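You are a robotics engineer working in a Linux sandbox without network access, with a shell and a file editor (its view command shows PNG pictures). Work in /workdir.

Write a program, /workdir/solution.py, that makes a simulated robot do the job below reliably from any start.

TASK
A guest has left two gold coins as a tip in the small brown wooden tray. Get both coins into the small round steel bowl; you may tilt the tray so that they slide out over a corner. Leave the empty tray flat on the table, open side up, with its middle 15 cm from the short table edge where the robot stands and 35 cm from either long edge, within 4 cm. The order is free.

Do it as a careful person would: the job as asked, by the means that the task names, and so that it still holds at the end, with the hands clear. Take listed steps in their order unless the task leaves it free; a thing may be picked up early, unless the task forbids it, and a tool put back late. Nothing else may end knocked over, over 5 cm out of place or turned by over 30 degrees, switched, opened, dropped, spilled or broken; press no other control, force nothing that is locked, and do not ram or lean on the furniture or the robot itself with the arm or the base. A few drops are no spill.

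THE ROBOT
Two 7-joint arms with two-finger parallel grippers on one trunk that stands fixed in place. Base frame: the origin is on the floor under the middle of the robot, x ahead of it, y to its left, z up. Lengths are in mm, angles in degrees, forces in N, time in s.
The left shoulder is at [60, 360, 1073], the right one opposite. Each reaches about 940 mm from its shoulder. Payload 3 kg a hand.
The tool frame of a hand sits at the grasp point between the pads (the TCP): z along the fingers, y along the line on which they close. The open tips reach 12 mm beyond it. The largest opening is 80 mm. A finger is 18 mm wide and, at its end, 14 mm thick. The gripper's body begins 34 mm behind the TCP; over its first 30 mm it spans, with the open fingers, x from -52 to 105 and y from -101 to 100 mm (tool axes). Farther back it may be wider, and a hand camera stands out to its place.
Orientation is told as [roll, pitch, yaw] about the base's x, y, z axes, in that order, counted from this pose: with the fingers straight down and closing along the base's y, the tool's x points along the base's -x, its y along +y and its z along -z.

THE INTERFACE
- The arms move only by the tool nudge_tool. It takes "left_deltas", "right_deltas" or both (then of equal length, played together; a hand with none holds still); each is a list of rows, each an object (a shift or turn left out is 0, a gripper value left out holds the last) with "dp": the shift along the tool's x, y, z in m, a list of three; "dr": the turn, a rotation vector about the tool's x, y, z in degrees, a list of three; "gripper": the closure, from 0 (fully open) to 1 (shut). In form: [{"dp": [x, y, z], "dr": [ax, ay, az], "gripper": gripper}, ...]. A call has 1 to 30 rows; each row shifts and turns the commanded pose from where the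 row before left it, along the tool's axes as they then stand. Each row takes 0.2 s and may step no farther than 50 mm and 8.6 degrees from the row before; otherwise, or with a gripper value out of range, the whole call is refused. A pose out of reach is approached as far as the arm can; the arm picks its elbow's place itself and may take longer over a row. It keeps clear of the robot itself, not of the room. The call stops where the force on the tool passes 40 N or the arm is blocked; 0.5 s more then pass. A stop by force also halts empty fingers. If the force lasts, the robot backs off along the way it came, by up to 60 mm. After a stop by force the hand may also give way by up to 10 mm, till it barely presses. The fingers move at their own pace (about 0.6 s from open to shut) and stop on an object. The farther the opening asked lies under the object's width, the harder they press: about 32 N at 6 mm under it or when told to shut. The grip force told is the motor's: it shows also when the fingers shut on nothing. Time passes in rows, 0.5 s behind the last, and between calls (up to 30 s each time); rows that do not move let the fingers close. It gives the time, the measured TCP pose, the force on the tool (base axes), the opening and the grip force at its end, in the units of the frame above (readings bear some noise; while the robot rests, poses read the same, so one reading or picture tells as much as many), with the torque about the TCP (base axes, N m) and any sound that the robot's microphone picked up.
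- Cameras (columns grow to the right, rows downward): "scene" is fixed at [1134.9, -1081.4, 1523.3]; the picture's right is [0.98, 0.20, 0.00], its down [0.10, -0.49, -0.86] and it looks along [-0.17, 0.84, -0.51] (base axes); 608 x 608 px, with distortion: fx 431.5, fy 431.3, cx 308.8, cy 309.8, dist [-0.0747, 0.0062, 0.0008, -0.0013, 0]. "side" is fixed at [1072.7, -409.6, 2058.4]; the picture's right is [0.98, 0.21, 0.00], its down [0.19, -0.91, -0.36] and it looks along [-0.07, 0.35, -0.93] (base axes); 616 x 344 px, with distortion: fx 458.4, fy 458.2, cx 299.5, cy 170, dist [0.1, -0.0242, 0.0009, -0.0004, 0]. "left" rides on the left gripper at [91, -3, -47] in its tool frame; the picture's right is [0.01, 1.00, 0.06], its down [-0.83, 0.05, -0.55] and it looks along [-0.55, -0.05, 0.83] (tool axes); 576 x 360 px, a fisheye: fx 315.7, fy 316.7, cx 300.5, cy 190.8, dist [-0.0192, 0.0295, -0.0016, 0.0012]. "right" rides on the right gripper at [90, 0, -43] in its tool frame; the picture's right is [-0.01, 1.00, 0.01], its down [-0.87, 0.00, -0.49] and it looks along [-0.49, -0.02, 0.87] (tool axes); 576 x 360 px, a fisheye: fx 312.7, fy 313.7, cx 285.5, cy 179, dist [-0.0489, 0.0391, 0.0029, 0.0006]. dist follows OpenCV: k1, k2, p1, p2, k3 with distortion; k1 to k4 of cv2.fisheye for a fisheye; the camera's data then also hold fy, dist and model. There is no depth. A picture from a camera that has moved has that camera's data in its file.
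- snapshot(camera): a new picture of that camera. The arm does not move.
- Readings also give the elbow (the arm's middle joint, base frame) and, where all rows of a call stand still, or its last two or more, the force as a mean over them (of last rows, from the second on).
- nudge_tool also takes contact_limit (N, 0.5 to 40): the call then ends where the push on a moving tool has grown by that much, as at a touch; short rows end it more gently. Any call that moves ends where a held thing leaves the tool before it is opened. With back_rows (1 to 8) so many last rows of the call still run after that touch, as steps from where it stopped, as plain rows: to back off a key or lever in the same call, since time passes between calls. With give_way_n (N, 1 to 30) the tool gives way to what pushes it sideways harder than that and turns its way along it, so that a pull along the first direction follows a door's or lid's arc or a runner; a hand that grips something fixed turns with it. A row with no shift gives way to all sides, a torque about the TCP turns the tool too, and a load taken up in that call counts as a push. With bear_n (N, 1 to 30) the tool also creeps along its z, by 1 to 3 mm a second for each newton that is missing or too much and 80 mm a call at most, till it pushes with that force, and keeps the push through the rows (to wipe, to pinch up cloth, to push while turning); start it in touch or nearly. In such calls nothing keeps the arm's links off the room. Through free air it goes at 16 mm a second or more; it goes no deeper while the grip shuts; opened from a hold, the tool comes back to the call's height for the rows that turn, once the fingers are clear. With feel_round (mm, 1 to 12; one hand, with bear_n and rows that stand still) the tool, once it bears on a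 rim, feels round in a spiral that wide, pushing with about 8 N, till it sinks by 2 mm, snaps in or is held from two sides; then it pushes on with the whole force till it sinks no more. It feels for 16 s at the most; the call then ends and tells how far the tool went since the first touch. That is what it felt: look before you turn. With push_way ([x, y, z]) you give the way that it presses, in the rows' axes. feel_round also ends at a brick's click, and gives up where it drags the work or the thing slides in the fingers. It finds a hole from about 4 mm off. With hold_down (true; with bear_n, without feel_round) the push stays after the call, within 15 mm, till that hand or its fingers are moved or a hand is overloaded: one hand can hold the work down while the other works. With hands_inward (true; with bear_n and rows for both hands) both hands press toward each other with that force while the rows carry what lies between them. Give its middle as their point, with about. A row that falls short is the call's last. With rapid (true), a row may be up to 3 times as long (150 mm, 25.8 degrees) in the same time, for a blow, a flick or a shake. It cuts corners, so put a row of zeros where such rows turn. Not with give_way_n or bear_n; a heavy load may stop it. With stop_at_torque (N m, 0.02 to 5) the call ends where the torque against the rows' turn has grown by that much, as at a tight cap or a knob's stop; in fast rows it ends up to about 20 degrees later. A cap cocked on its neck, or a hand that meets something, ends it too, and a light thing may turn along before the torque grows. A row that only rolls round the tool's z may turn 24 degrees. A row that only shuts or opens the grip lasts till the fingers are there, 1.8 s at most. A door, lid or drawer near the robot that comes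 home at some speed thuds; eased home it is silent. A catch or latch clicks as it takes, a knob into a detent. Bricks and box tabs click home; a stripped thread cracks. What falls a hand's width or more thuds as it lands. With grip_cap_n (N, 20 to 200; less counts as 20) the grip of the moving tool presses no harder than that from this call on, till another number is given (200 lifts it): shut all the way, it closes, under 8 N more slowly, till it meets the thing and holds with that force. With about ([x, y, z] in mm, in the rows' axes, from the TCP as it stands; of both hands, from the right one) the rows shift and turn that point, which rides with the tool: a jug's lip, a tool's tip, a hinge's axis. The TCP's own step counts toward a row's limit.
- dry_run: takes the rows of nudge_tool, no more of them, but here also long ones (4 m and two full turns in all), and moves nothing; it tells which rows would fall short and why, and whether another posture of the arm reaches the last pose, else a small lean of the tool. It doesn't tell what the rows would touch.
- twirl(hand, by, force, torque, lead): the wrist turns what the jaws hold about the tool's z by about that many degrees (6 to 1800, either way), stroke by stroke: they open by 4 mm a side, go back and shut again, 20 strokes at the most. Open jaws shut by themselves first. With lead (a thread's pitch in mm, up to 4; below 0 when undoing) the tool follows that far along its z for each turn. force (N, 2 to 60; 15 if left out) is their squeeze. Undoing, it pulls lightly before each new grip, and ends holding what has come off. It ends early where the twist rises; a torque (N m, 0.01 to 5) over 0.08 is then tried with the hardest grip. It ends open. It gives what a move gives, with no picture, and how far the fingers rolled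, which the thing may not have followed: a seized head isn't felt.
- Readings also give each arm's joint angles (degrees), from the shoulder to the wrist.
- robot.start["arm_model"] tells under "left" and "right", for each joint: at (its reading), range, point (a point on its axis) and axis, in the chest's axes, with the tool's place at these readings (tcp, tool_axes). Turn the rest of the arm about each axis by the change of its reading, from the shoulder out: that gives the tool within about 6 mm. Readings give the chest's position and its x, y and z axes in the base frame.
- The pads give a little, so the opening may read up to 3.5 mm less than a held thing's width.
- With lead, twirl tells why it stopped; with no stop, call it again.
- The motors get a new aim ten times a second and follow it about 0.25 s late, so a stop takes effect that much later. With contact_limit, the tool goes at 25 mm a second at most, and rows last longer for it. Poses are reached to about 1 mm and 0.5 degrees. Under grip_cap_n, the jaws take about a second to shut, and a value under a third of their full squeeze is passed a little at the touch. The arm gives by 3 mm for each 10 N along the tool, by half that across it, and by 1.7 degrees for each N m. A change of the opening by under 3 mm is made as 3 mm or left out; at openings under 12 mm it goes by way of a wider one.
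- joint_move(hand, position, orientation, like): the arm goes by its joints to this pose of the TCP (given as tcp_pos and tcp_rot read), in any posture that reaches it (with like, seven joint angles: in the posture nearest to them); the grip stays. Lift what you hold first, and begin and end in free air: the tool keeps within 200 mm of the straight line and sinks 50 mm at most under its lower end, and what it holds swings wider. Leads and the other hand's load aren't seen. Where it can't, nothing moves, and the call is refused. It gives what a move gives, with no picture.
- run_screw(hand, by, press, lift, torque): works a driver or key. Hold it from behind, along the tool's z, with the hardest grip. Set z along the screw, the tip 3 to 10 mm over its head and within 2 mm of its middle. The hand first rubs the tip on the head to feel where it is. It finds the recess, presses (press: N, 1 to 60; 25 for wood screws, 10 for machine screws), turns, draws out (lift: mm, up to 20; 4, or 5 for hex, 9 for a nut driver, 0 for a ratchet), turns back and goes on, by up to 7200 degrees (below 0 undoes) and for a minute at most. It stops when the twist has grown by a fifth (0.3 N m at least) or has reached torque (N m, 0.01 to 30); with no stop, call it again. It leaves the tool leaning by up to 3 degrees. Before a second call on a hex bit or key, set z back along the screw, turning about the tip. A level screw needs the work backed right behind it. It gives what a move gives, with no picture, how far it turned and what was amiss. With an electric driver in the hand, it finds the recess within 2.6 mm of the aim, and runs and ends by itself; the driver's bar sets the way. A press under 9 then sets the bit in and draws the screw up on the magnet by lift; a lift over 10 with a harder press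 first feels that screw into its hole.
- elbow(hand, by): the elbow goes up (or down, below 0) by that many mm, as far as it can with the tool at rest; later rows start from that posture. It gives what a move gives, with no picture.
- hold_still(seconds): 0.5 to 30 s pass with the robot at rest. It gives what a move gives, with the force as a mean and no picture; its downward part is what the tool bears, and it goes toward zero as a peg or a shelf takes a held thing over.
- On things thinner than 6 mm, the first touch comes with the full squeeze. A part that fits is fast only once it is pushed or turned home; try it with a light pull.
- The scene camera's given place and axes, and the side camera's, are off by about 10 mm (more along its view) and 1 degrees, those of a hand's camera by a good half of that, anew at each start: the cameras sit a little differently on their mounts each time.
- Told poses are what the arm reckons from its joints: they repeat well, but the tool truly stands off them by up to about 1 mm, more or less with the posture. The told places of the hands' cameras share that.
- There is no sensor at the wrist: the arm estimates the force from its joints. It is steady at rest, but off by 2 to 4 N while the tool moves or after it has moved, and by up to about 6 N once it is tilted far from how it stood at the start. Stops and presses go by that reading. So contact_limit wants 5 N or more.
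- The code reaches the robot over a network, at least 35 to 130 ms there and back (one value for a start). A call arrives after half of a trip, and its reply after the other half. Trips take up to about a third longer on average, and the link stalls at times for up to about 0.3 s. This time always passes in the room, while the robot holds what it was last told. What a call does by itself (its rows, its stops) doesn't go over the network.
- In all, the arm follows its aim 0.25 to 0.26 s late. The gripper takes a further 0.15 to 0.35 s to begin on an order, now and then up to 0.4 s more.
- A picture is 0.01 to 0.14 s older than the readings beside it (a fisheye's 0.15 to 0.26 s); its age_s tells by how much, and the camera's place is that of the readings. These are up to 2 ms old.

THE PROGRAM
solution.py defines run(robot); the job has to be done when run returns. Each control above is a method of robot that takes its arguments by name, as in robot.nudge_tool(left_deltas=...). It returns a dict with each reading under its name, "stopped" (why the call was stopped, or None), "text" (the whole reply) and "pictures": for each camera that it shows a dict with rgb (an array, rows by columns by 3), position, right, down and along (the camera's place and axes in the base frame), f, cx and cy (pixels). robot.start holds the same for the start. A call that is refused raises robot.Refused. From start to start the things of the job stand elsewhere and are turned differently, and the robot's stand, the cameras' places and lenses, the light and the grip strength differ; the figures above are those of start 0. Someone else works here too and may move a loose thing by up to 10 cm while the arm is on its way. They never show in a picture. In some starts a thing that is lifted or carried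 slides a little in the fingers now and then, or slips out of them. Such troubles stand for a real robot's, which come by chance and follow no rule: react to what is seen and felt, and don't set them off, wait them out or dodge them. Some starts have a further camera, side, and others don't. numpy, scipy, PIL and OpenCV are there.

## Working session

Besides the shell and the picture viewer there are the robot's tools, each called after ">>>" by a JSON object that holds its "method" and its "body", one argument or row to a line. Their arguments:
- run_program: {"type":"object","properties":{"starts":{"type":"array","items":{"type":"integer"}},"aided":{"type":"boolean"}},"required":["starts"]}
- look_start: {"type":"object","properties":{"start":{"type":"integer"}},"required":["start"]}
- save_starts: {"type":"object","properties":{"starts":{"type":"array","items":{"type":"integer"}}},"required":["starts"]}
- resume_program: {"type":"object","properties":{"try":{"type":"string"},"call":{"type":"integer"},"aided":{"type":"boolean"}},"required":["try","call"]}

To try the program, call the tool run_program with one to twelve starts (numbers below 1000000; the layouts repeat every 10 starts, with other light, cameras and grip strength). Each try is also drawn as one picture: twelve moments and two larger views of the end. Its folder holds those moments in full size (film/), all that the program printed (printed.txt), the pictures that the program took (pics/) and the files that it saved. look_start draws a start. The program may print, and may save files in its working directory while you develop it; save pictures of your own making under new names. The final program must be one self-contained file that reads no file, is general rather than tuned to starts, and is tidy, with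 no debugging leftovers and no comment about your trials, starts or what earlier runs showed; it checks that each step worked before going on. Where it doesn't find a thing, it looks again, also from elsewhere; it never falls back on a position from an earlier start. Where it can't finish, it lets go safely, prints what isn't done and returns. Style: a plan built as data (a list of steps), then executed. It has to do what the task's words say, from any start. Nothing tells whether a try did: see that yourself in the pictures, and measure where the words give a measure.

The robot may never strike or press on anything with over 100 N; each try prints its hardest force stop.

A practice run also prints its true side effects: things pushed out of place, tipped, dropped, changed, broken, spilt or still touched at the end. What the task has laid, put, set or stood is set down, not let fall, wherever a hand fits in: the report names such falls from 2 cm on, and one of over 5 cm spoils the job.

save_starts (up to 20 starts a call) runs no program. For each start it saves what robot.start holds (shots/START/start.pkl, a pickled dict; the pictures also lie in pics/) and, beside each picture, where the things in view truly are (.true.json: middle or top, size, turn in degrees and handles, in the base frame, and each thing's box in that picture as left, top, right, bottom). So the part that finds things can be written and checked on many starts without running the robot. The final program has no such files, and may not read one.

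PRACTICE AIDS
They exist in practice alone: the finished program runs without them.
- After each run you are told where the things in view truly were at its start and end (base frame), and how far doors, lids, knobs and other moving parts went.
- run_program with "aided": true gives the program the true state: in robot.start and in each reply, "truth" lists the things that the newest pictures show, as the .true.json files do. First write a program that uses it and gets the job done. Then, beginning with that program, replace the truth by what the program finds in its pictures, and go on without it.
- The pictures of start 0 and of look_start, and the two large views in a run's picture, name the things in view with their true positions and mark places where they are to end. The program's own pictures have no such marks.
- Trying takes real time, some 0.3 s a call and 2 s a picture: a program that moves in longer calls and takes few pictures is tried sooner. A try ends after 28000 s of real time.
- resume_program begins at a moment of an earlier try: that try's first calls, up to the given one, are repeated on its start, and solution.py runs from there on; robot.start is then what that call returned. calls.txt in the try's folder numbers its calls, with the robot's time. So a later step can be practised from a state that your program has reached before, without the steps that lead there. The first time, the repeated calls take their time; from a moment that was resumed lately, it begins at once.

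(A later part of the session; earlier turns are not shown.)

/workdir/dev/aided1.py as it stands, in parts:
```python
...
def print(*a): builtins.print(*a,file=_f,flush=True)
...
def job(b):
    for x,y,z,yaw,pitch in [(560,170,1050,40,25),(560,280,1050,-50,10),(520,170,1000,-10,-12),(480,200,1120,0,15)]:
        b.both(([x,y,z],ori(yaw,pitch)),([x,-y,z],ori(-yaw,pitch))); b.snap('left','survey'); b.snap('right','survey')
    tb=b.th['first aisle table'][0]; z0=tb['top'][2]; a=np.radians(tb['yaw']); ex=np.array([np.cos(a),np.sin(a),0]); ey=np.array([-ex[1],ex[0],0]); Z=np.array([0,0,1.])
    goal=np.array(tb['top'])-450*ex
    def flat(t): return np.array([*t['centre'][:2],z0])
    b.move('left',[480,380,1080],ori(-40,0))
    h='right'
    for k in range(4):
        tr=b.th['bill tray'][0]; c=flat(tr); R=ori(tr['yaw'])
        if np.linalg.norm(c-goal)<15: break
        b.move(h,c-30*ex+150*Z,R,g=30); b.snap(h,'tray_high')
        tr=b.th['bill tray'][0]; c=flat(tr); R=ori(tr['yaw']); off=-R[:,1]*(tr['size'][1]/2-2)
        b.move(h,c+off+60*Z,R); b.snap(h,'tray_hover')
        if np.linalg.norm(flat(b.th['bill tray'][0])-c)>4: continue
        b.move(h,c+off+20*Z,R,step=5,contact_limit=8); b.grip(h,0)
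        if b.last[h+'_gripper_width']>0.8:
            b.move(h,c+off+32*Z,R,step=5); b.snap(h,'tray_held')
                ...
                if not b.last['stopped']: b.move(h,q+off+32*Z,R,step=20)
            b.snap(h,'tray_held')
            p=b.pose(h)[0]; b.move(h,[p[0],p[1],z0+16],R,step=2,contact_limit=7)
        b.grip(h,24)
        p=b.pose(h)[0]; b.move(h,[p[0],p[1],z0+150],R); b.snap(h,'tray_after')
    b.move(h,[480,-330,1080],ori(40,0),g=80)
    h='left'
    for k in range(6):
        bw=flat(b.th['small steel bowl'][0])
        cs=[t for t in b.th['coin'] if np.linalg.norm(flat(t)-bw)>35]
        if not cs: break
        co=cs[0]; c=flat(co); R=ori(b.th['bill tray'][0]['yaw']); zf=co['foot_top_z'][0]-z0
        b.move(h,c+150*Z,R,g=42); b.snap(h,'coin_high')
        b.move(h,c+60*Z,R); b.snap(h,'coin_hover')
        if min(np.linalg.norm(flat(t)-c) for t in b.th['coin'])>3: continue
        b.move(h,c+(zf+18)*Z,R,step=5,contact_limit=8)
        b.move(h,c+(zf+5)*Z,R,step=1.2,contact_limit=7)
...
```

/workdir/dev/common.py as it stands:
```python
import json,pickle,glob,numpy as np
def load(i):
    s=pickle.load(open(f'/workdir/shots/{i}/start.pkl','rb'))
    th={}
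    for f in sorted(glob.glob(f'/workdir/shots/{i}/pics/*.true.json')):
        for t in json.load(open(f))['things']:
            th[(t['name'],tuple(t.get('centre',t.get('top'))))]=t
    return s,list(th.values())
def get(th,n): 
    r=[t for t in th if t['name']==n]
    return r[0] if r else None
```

```bash
cd /workdir/runs; for d in 004_*; do echo $d $(sed '/^grip/q' $d/trace.txt | grep -c ">"); done | tr '\n' ';'; cd ../dev; cat >> common.py <<'E'
import cv2
def logs(pat='00[34]_*'):
    for d in sorted(glob.glob('/workdir/runs/'+pat)):
        try: yield d.split('/')[-1], pickle.load(open(d+'/log.pkl','rb'))
        except FileNotFoundError: pass
def sheet(ims,n,f='/workdir/dev/m.png',scale=1.0,labels=None):
    ims=[np.ascontiguousarray(np.dstack([i]*3) if i.ndim==2 else i).clip(0,255).astype(np.uint8) for i in ims]
    h=max(i.shape[0] for i in ims); w=max(i.shape[1] for i in ims)
    ims=[cv2.resize(np.pad(i,((0,h-i.shape[0]),(0,w-i.shape[1]),(0,0))),None,fx=scale,fy=scale,interpolation=cv2.INTER_AREA if scale<1 else cv2.INTER_CUBIC) for i in ims]
    if labels:
        for i,l in zip(ims,labels): cv2.putText(i,str(l),(3,12),0,0.42,(0,255,255),1)
    while len(ims)%n: ims.append(ims[0]*0)
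    cv2.imwrite(f,np.vstack([np.hstack(ims[i:i+n]) for i in range(0,len(ims),n)])[:,:,::-1])
E
python3 -c "
from common import *
for n,L in logs('003_start9'):
    L=[e for e in L if e['tag']!='start']
    sheet([e['pic']['rgb'] for e in L],5,scale=0.62,labels=[e['cam']+' '+e['tag'] for e in L])
"
```

```text
004_start0 0;004_start11 0;004_start13 0;004_start19 0;004_start2 0;004_start3 0;004_start4 0;004_start5 0;004_start7 0;004_start8 0;
```

View /workdir/dev/m.png

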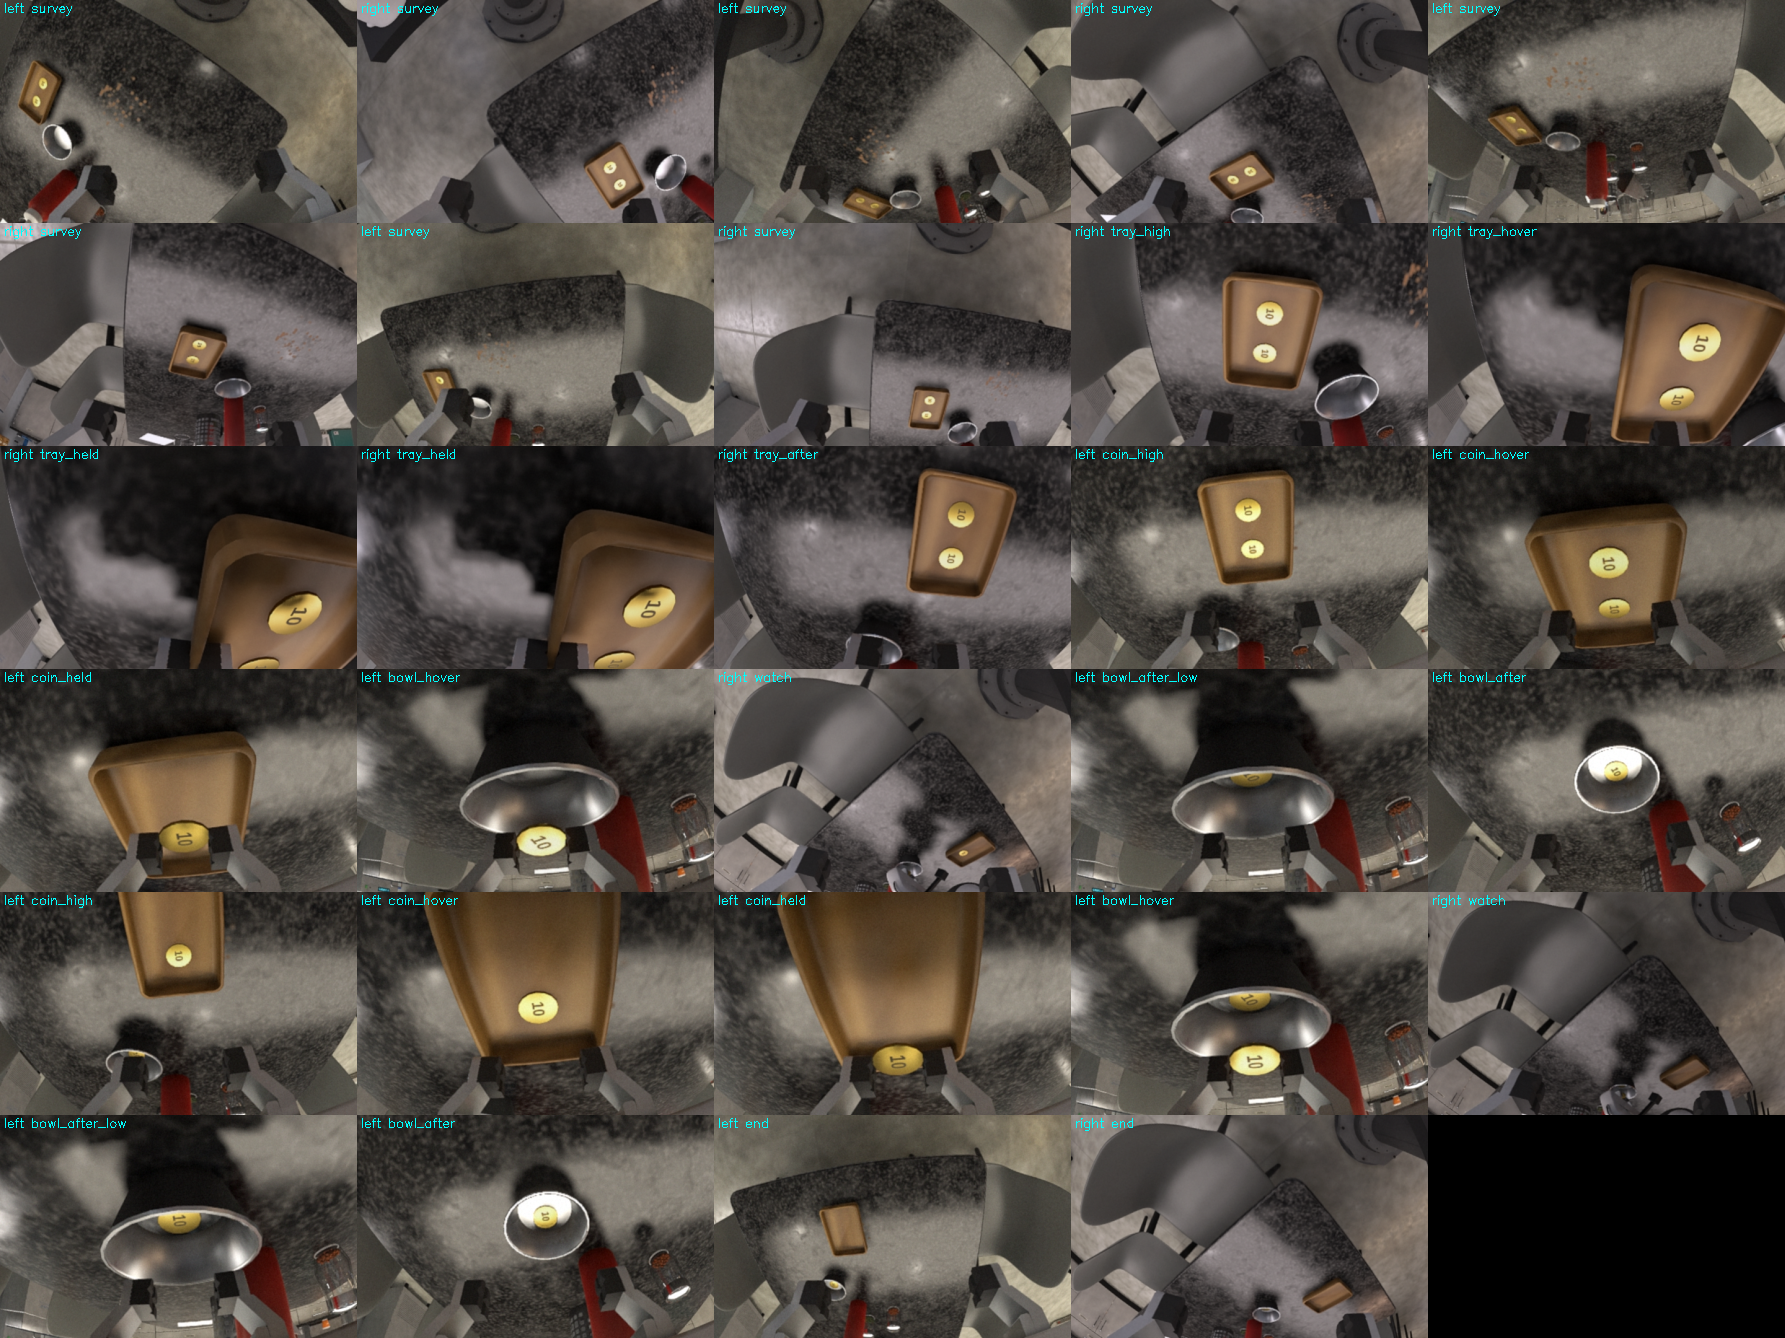

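```bash
cd /workdir/dev; cat > p1_geom.py <<'E'
import itertools
from dataclasses import dataclass

import cv2
import numpy as np
from scipy import ndimage
from scipy.optimize import least_squares
from scipy.spatial.transform import Rotation

HANDS = ("left", "right")
UP = np.array([0.0, 0.0, 1.0])
FINGERS_DOWN = np.diag([-1.0, 1.0, -1.0])
TIP = 12.0


# ---------------------------------------------------------------- geometry

def attitude(yaw=0.0, pitch=0.0, roll=0.0):
    """Tool axes as columns. A pitch below 0 leans the fingers ahead."""
    turn = Rotation.from_euler("xyz", [roll, pitch, yaw], degrees=True)
    return turn.as_matrix() @ FINGERS_DOWN


def heading(yaw):
    """Unit vector(s) in the table's plane."""
    a = np.radians(yaw)
    return np.stack([np.cos(a), np.sin(a)], -1)


def bearing(vector):
    return float(np.degrees(np.arctan2(vector[1], vector[0])))


def wrapped(angle, period=360.0):
    return (angle + period / 2) % period - period / 2


def length(vector):
    return np.linalg.norm(vector, axis=-1)


def at_height(xy, z):
    xy = np.asarray(xy, float)
    return np.concatenate([xy, np.broadcast_to(z, xy.shape[:-1])[..., None]], -1)


class Grid:
    """A square-celled map of the table's plane: rows along x, columns along y."""

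    def __init__(self, low, high, cell):
        self.low, self.cell = np.asarray(low, float), cell
        axes = [np.arange(a, b + cell / 2, cell) for a, b in zip(low, high)]
        self.xy = np.stack(np.meshgrid(*axes, indexing="ij"), -1)

    @classmethod
    def around(cls, xy, reach, cell):
        return cls(np.subtract(xy, reach), np.add(xy, reach), cell)

    def place(self, index):
        return self.low + self.cell * np.asarray(index, float)


def blur(image, sigma):
    return cv2.GaussianBlur(image, (0, 0), sigma)


def peak(score):
    """The highest value of a map and its index, to a fraction of a cell."""
    index = np.unravel_index(np.argmax(score), score.shape)
    fine = np.array(index, float)
    for axis, line in enumerate((score[:, index[1]], score[index[0]])):
        k = index[axis]
        if 0 < k < len(line) - 1:
            bend = line[k - 1] - 2 * line[k] + line[k + 1]
            if bend < 0:
                fine[axis] += (line[k - 1] - line[k + 1]) / (2 * bend)
    return float(score[index]), fine


# ---------------------------------------------------------------- pictures

class View:
    """One picture of a hand camera, with the pose of the hand that took it."""

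    def __init__(self, hand, picture, tool, opening, mount_error):
        self.hand, self.tool, self.opening = hand, tool, opening
        self.rgb = np.asarray(picture["rgb"], np.float32)
        self.focal = np.array([picture["f"], picture.get("fy", picture["f"])])
        self.centre = np.array([picture["cx"], picture["cy"]])
        self.model = picture.get("model")
        self.dist = np.asarray(picture.get("dist", np.zeros(5)), float)
        self.told_place = np.asarray(picture["position"], float)
        self.told_axes = np.column_stack([picture[k] for k in ("right", "down", "along")])
        self.correct(mount_error)

    def correct(self, mount_error):
        """Apply a shift (mm) and a turn (degrees), both in the camera's axes."""
        self.place = self.told_place + self.told_axes @ mount_error[:3]
        self.axes = self.told_axes @ Rotation.from_rotvec(mount_error[3:], degrees=True).as_matrix()

    def project(self, points):
        q = (points - self.place) @ self.axes
        off_axis = np.maximum(length(q[..., :2]), 1e-9)
        angle = np.minimum(np.arctan2(off_axis, q[..., 2]), 1.5)
        if self.model == "fisheye":
            radius = angle * np.polyval([*self.dist[::-1], 1], angle ** 2)
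        else:
            radius = np.tan(np.minimum(angle, 1.0))
            radius = radius * np.polyval([*self.dist[1::-1], 1], radius ** 2)
        return q[..., :2] * (radius / off_axis)[..., None] * self.focal + self.centre

    def rays(self, pixels):
        """Directions of pixels in the camera's own axes."""
        matrix = np.diag([*self.focal, 1.0])
        matrix[:2, 2] = self.centre
        undo = cv2.fisheye.undistortPoints if self.model == "fisheye" else cv2.undistortPoints
        flat = undo(np.array(pixels, float).reshape(-1, 1, 2), matrix, self.dist)
        return at_height(flat[:, 0], 1.0)

    def hit(self, rays, z):
        """Where such rays meet the level z."""
        d = rays @ self.axes.T
        return self.place[:2] + d[:, :2] * ((z - self.place[2]) / d[:, 2:])

    def unhidden(self):
        """1 where the hand's own fingers don't cover the picture."""
        mask = np.zeros(self.rgb.shape[:2], np.uint8)
        mask[2:-2, 2:-2] = 1
        tcp, axes = self.tool
        inner = self.opening / 2
        outline = [(inner - 2, TIP + 2), (inner + 17, TIP + 2), (inner + 19, -8),
                   (inner + 34, -34), (inner - 2, -34)]
        for side in (-1, 1):
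            corners = np.array([(x, side * y, z) for x in (-12, 12) for y, z in outline])
            pixels = self.project(tcp + corners @ axes.T)
            cv2.fillConvexPoly(mask, cv2.convexHull(pixels.astype(np.int32)), 0)
        return mask

    def sample(self, points, image=None):
        """The picture at a 2-d array of points in space, and which of them it shows."""
        pixels = self.project(points).astype(np.float32)
        image = self.rgb if image is None else image
        values = cv2.remap(image, pixels, None, cv2.INTER_LINEAR, borderMode=cv2.BORDER_REPLICATE)
        return values, cv2.remap(self.unhidden(), pixels, None, cv2.INTER_NEAREST) > 0


# ---------------------------------------------------------------- the table

def speckle(view, grid, z):
    """The table's fine pattern as seen from straight above, evened in contrast."""
    colours, seen = view.sample(at_height(grid.xy, z))
    grey = colours.mean(-1)
    fine = blur(grey, 0.8) - blur(grey, 3.5)
    fine /= np.sqrt(blur(fine ** 2, 4.0) + 0.3)
    steep = length(grid.xy - view.place[:2]) < 1.5 * (view.place[2] - z)
    return fine, seen & steep


def match_speckle(views, z, search):
    """Pairs of rays from two views that meet in the same spot of the table."""
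    grid, half = Grid((340, -480), (960, 560), 1.5), 16
    reach = int(search / grid.cell)
    maps = [speckle(view, grid, z) for view in views]
    whole = [ndimage.minimum_filter(seen, 2 * half + 1) for _, seen in maps]
    rim = half + reach
    spots = list(itertools.product(*(range(rim, n - rim, 26) for n in grid.xy.shape[:2])))
    matches = []
    for a, b in itertools.combinations(range(len(views)), 2):
        found = []
        for i, j in spots:
            if whole[a][i, j] and whole[b][i, j]:
                patch = maps[a][0][i - half:i + half + 1, j - half:j + half + 1]
                field = maps[b][0][i - rim:i + rim + 1, j - rim:j + rim + 1]
                likeness, index = peak(cv2.matchTemplate(field, patch, cv2.TM_CCOEFF_NORMED))
                if likeness > 0.55 and np.abs(index - reach).max() < reach - 0.5:
                    found.append([grid.place((i, j)), grid.place(index - reach + (i, j))])
        if found:
            points = at_height(found, z)
            matches.append([(views[k], views[k].rays(views[k].project(points[:, n])))
                            for n, k in enumerate((a, b))])
    return matches


def calibrate(views, z):
    """The table's height and the cameras' mounting errors at which all views agree.

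    Returns (height, {hand: error}), or None if too little of the table matched.
    """
    usual = np.tile([4.0, 4.0, 4.0, 0.5, 0.5, 0.5], 2)

    def gaps(x):
        for view in views:
            view.correct(x[:6] if view.hand == HANDS[0] else x[6:12])
        return np.concatenate([a.hit(p, x[12]) - b.hit(q, x[12]) for (a, p), (b, q) in matches])

    def misfit(x):
        return np.concatenate([gaps(x).ravel(), x[:12] / usual])

    x = np.append(np.zeros(12), z)
    for view in views:
        view.correct(x[:6])
    for search, tolerance in ((33, 3.0), (9, 0.7), (5, 0.5)):
        matches = match_speckle(views, x[12], search)
        if not matches:
            return None
        x = least_squares(misfit, x, loss="cauchy", f_scale=tolerance,
                          x_scale=np.append(usual, 4.0), max_nfev=40).x
    good = length(gaps(x)) < 1.5
    calibrate.info = (good.sum(), len(good), np.median(length(gaps(x))))
    if good.sum() < 150:
        return None
    return x[12], dict(zip(HANDS, (x[:6], x[6:12])))
E
cat > t_cal.py <<'E'
from common import *
from p1_geom import *
import time
np.set_printoptions(precision=1,suppress=True,linewidth=200)
W={'survey':80,'start':80,'tray_high':30,'tray_hover':30,'tray_held':4,'tray_after':24,'coin_high':42,'coin_hover':42,'coin_held':25,'bowl_hover':25,'watch':80,'bowl_after_low':31,'bowl_after':60,'end':80}
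def mk(e,err=None): return View(e['cam'],e['pic'],e['pose'][e['cam']],e.get('opening') or W[e['tag']],np.zeros(6) if err is None else err[e['cam']])
if __name__=='__main__':
  out={}
  for n,L in logs():
    V=[mk(e) for e in L if e['cam'] in HANDS and e['tag'] in ('start','survey')]
    t=time.time(); r=calibrate(V,750.)
    out[n]=r
    print(n,'%.1fs'%(time.time()-t),calibrate.info[:2],'%.2f'%calibrate.info[2],'dz %.1f'%(r[0]-L[-1]['truth']['first aisle table'][0]['top'][2]),r[1]['left'],r[1]['right'])
  pickle.dump(out,open('cal.pkl','wb'))
E
python3 t_cal.py
```

```text
003_start1 3.8s (np.int64(2689), 2821) 0.32 dz 0.5 [ 6.6  1.3  5.4 -0.4  0.3  0. ] [-1.4 -1.1 11.8 -0.2  0.1  0.1]
003_start6 3.9s (np.int64(2987), 3120) 0.35 dz -0.2 [-1.8 -3.3 12.4 -0.6  0.   0.1] [ 5.  -0.1 -4.6 -0.7  0.1 -0.4]
003_start9 3.5s (np.int64(2094), 2232) 0.44 dz -1.2 [ 6.9 -0.2 -9.8 -0.1 -0.   0.2] [-3.5  1.   0.3  0.3  0.2 -0.8]
004_start0 4.1s (np.int64(2526), 2674) 0.47 dz -0.7 [ -7.1  -2.6 -11.4   0.5  -0.1  -0.2] [ 3.3  1.1  3.7 -0.5 -0.4  0.6]
004_start11 3.6s (np.int64(2446), 2611) 0.43 dz -0.0 [-4.7 -1.6 -4.4 -0.3 -0.3  0.3] [ 0.5  3.9  9.  -0.3 -0.4 -0.1]
004_start13 3.7s (np.int64(2716), 2886) 0.47 dz 0.5 [ 2.3 -1.8 -2.6  0.1  0.7  0.1] [-1.6  9.7 -4.6 -0.2  0.3  0.2]
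004_start19 3.3s (np.int64(2005), 2113) 0.39 dz -0.8 [ 2.6 -1.   6.2  0.4 -0.2 -0.2] [-2.9  0.7  5.6 -0.8  0.7  0.1]
004_start2 3.5s (np.int64(2415), 2570) 0.56 dz 0.5 [-1.5 -0.9 -6.1  0.5 -0.   0.1] [-6.7 -3.1 -6.7 -0.6  0.2  0.6]
004_start3 3.6s (np.int64(2150), 2322) 0.57 dz -0.7 [ -4.9   4.9 -11.   -0.    0.3   0.4] [ 1.8  9.   8.6 -0.   0.1  0.3]
004_start4 3.7s (np.int64(2517), 2644) 0.30 dz -0.4 [4.4 1.9 1.5 0.1 0.3 0. ] [ 1.1 -0.7 -1.9  0.7 -0.3 -0.3]
004_start5 3.6s (np.int64(2084), 2238) 0.43 dz 1.1 [ 4.9 -0.5 -4.7  0.1 -0.1  0. ] [-7.6 -0.9  1.6 -0.1 -0.4  0.4]
004_start7 3.6s (np.int64(2112), 2290) 0.70 dz 0.5 [ 2.9  1.3 -5.1  0.3 -0.3 -0.3] [ 0.2 -0.   5.7 -0.3  0.2  0.2]
004_start8 3.9s (np.int64(2660), 2796) 0.50 dz -1.2 [ 2.3  5.5  2.9 -0.4 -0.4 -0.1] [-5.   0.8 -2.4 -0.   0.   0.1]
```

```bash
cd /workdir/dev; sed -i 's/\[4.0, 4.0, 4.0, 0.5, 0.5, 0.5\]/[4.0, 4.0, 8.0, 0.5, 0.5, 0.5]/' p1_geom.py; cat > t_agree.py <<'E'
from t_cal import *
cal=pickle.load(open('cal.pkl','rb'))
ims=[]
for n,L in list(logs())[1:4]:
    z,err=cal[n]
    V=[mk(e,err) for e in L if e['cam'] in HANDS and e['tag'] in ('start','survey')]
    g=Grid((300,-560),(1100,600),2.0)
    M=[speckle(v,g,z) for v in V]
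    F=np.array([f*s for f,s in M]); N=np.sum([s for f,s in M],0)
    A=blur((F.sum(0)**2-(F**2).sum(0)),4)/np.maximum(blur((N*(N-1)).astype(np.float32),4),4)
    C=[v.sample(at_height(g.xy,z)) for v in V]
    med=np.nanmedian([np.where(s[...,None],c,np.nan) for c,s in C],0)
    C=[v.sample(at_height(g.xy,z+37)) for v in V]
    R=[]
    for c,s in C:
        l=np.log(c.mean(-1)+10); R.append(np.where(s,blur(l,0.6)-blur(l,2),np.nan))
    ims+=[np.nan_to_num(med),A*300,128+np.nan_to_num(np.nanmedian(R,0))*600]
sheet(ims,3)
E
python3 t_agree.py 2>/dev/null
```

```text
(no output)
```

View /workdir/dev/m.png

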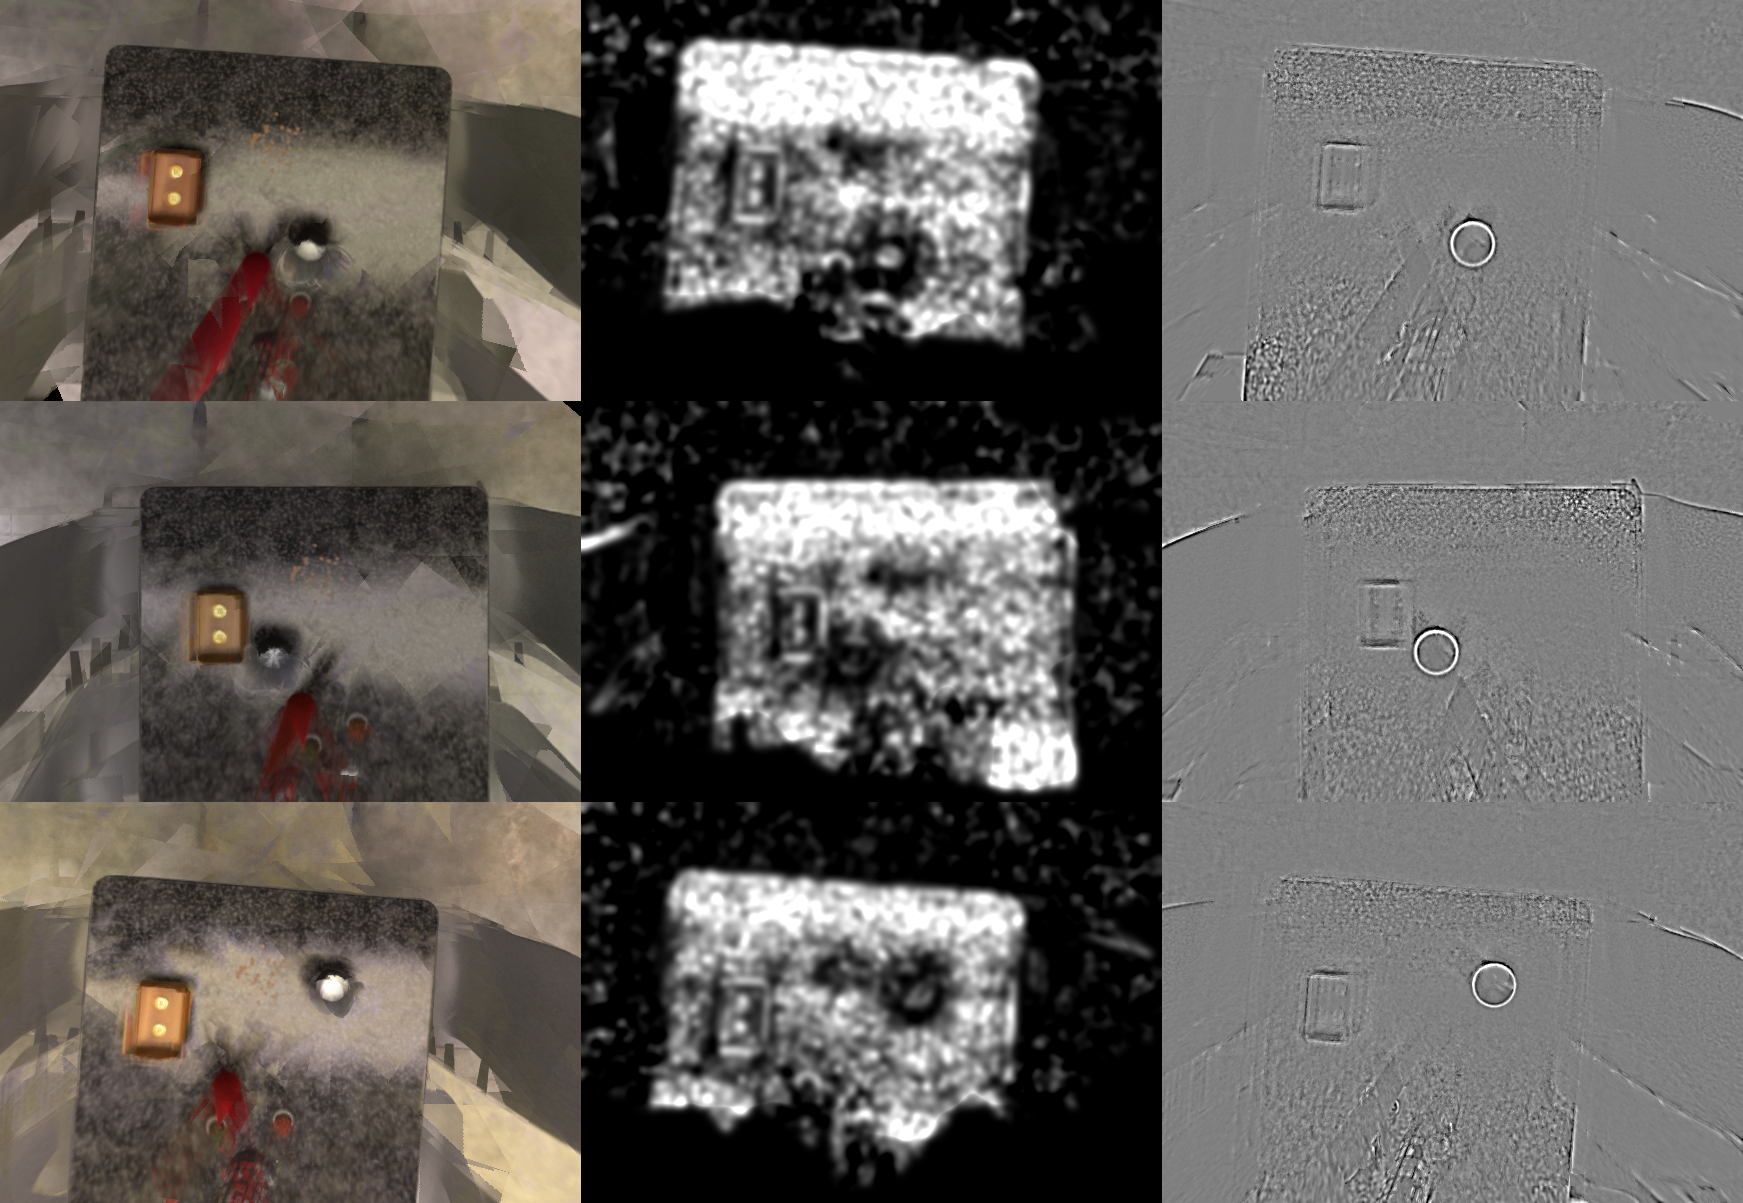

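```bash
cd /workdir/dev; cat > t_col.py <<'E'
from t_cal import *
cal=pickle.load(open('cal.pkl','rb'))
S={}
def tints(v,z):
    g=Grid((480,-280),(950,330),8.); c,s=v.sample(at_height(g.xy,z))
    l=np.log(c[s]+6); wb=np.median(l[:,:2]-l[:,1:],0)
    L=np.log(blur(v.rgb,0.8)+6); return np.dstack([L[...,:2]-L[...,1:]-wb,v.rgb[...,1]]).astype(np.float32),wb
ims=[]
for k,(n,L) in enumerate(logs()):
    z,err=cal[n]
    if n=='004_start2': L=L[:22]
    for e in L:
        if e['cam'] not in HANDS or e['tag'] not in ('survey','tray_high','tray_after','coin_high','coin_hover','bowl_after'): continue
        v=mk(e,err); T,wb=tints(v,z); th=e['truth']
        S.setdefault('wb',[]).append([*wb,0])
        def add(name,p):
            c,s=v.sample(np.array(p,float)[None],T)
            if s.all(): S.setdefault(name,[]).append(np.median(c[0],0))
        ring=at_height(heading(np.arange(0,360,30))*8,0)
        b=th['small steel bowl'][0]['centre']; t=th['bill tray'][0]
        for c in th['coin']:
            inb=length(np.subtract(c['centre'],b)[:2])<30
            if inb and e['tag']!='bowl_after': continue
            add('coin_'+('bowl' if inb else e['tag']),c['centre']+ring)
        u,w=heading(t['yaw']),heading(t['yaw']+90); c=np.array(t['centre'][:2])
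        for d in (0*u,28*w,-28*w): add('floor',at_height([c+d],z+4))
        add('nearwall',at_height([c-u*t['size'][0]/2],z+10)); add('farwall',at_height([c+u*(t['size'][0]/2-4)],z+14))
        add('rim',at_height([c+w*(t['size'][1]/2-2)],z+t['size'][2]))
        add('trayrefl',at_height([c-u*(t['size'][0]/2+5)],z))
        bo=th['nozzle cap'][0]['centre'][:2]
        add('bottle',at_height([bo],z+80)); d=v.place[:2]-bo; add('bottlerefl',at_height([bo+d/length(d)*40],z))
        if k in (0,3,7) and e['tag'] in ('tray_high','bowl_after','coin_high') and len(ims)<18 and e['tag'] not in S.setdefault(('seen',k),[]):
            S[('seen',k)].append(e['tag']); ims+=[v.rgb,np.dstack([T[...,0]*250+50,T[...,1]*250+50,T[...,0]*0+50])]
np.set_printoptions(precision=2)
for k,a in S.items():
    if isinstance(k,str): a=np.array(a); print(k.ljust(16),len(a),*[np.percentile(a[:,i],[0,5,50,95,100]) for i in range(3)])
sheet(ims,6,scale=0.55)
ims=[]
for n,L in list(logs())[:12]:
    z,err=cal[n]
    V=[mk(e,err) for e in L if e['cam'] in HANDS and e['tag'] in ('start','survey')]
    g=Grid((550,-300),(1100,400),2.0); best=0
    for h in range(56,132,6):
        F=[];N=0
        for v in V:
            c,s=v.sample(at_height(g.xy,z+h)); l=c.mean(-1); f=blur(l,0.8)-blur(l,3); f/=np.sqrt(blur(f**2,3)+30); F.append(f*s); N=N+s
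        F=np.array(F); A=blur((F.sum(0)**2-(F**2).sum(0)),3)/np.maximum(blur((N*(N-1)).astype(np.float32),3),20)
        best=np.maximum(best,A)
    im=np.dstack([best*500]*3).clip(0,255).astype(np.uint8)
    for k in ('jar cap','nozzle cap','cutlery holder','small steel bowl'):
        for e in L:
          for t in e['truth'].get(k,[]):
            p=(np.array(t['centre'][:2])-g.low)/2; cv2.circle(im,(int(p[1]),int(p[0])),int(t['size'][0]/4),(255,0,0),1)
    ims.append(im)
sheet(ims,4,'m2.png')
E
python3 t_col.py
```

```text
wb               208 [-0.06 -0.01  0.07  0.13  0.18] [-0.    0.02  0.09  0.18  0.21] [0. 0. 0. 0. 0.]
coin_survey      184 [-0.11 -0.09 -0.01  0.17  0.25] [-0.01  0.04  0.39  0.6   0.68] [118.24 141.71 225.66 254.61 255.  ]
floor            541 [0.15 0.17 0.23 0.32 0.48] [0.11 0.16 0.25 0.4  0.6 ] [ 48.25  83.43 117.84 148.19 187.25]
nearwall         163 [0.12 0.18 0.3  0.38 0.44] [0.07 0.17 0.34 0.61 0.72] [17.5  22.65 32.1  50.74 64.33]
rim              165 [0.08 0.15 0.25 0.34 0.39] [0.08 0.14 0.24 0.38 0.6 ] [ 51.25  72.59  97.12 122.51 139.79]
trayrefl         159 [-0.07 -0.02  0.03  0.14  0.24] [-0.08 -0.03  0.01  0.13  0.22] [ 5.68 10.14 23.83 84.86 93.16]
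bottle           61 [0.98 1.02 1.25 1.59 1.7 ] [-0.51 -0.44 -0.18  0.16  0.21] [ 7.88  9.15 16.95 24.12 28.66]
bottlerefl       156 [-0.09 -0.05  0.14  0.28  0.37] [-0.09 -0.07  0.01  0.06  0.07] [  7.34  11.79  24.64  92.86 190.78]
farwall          177 [0.25 0.31 0.38 0.48 0.53] [0.23 0.35 0.52 0.71 0.78] [28.44 33.44 41.11 53.77 61.83]
coin_tray_high   30 [-0.14 -0.13 -0.07  0.01  0.01] [-0.11 -0.08  0.09  0.37  0.48] [193.34 221.42 246.19 254.89 254.99]
coin_tray_after  30 [-0.13 -0.11 -0.02  0.13  0.16] [-0.02  0.    0.38  0.71  0.76] [141.56 150.82 225.56 254.43 254.97]
coin_coin_high   38 [-0.17 -0.14 -0.06  0.02  0.1 ] [-0.02  0.03  0.29  0.53  0.66] [190.74 212.01 241.24 254.79 255.  ]
coin_coin_hover  38 [-0.17 -0.13 -0.04  0.16  0.2 ] [0.03 0.07 0.31 0.6  0.61] [157.16 167.25 236.27 254.48 254.68]
coin_bowl        36 [-0.17 -0.17 -0.05  0.07  0.08] [-0.05 -0.01  0.08  0.59  0.61] [205.54 213.41 243.83 254.78 254.96]
coin_bowl_after  3 [-0.07 -0.05  0.07  0.22  0.24] [0.25 0.29 0.56 0.83 0.86] [ 87.47  99.67 209.44 214.06 214.58]
```

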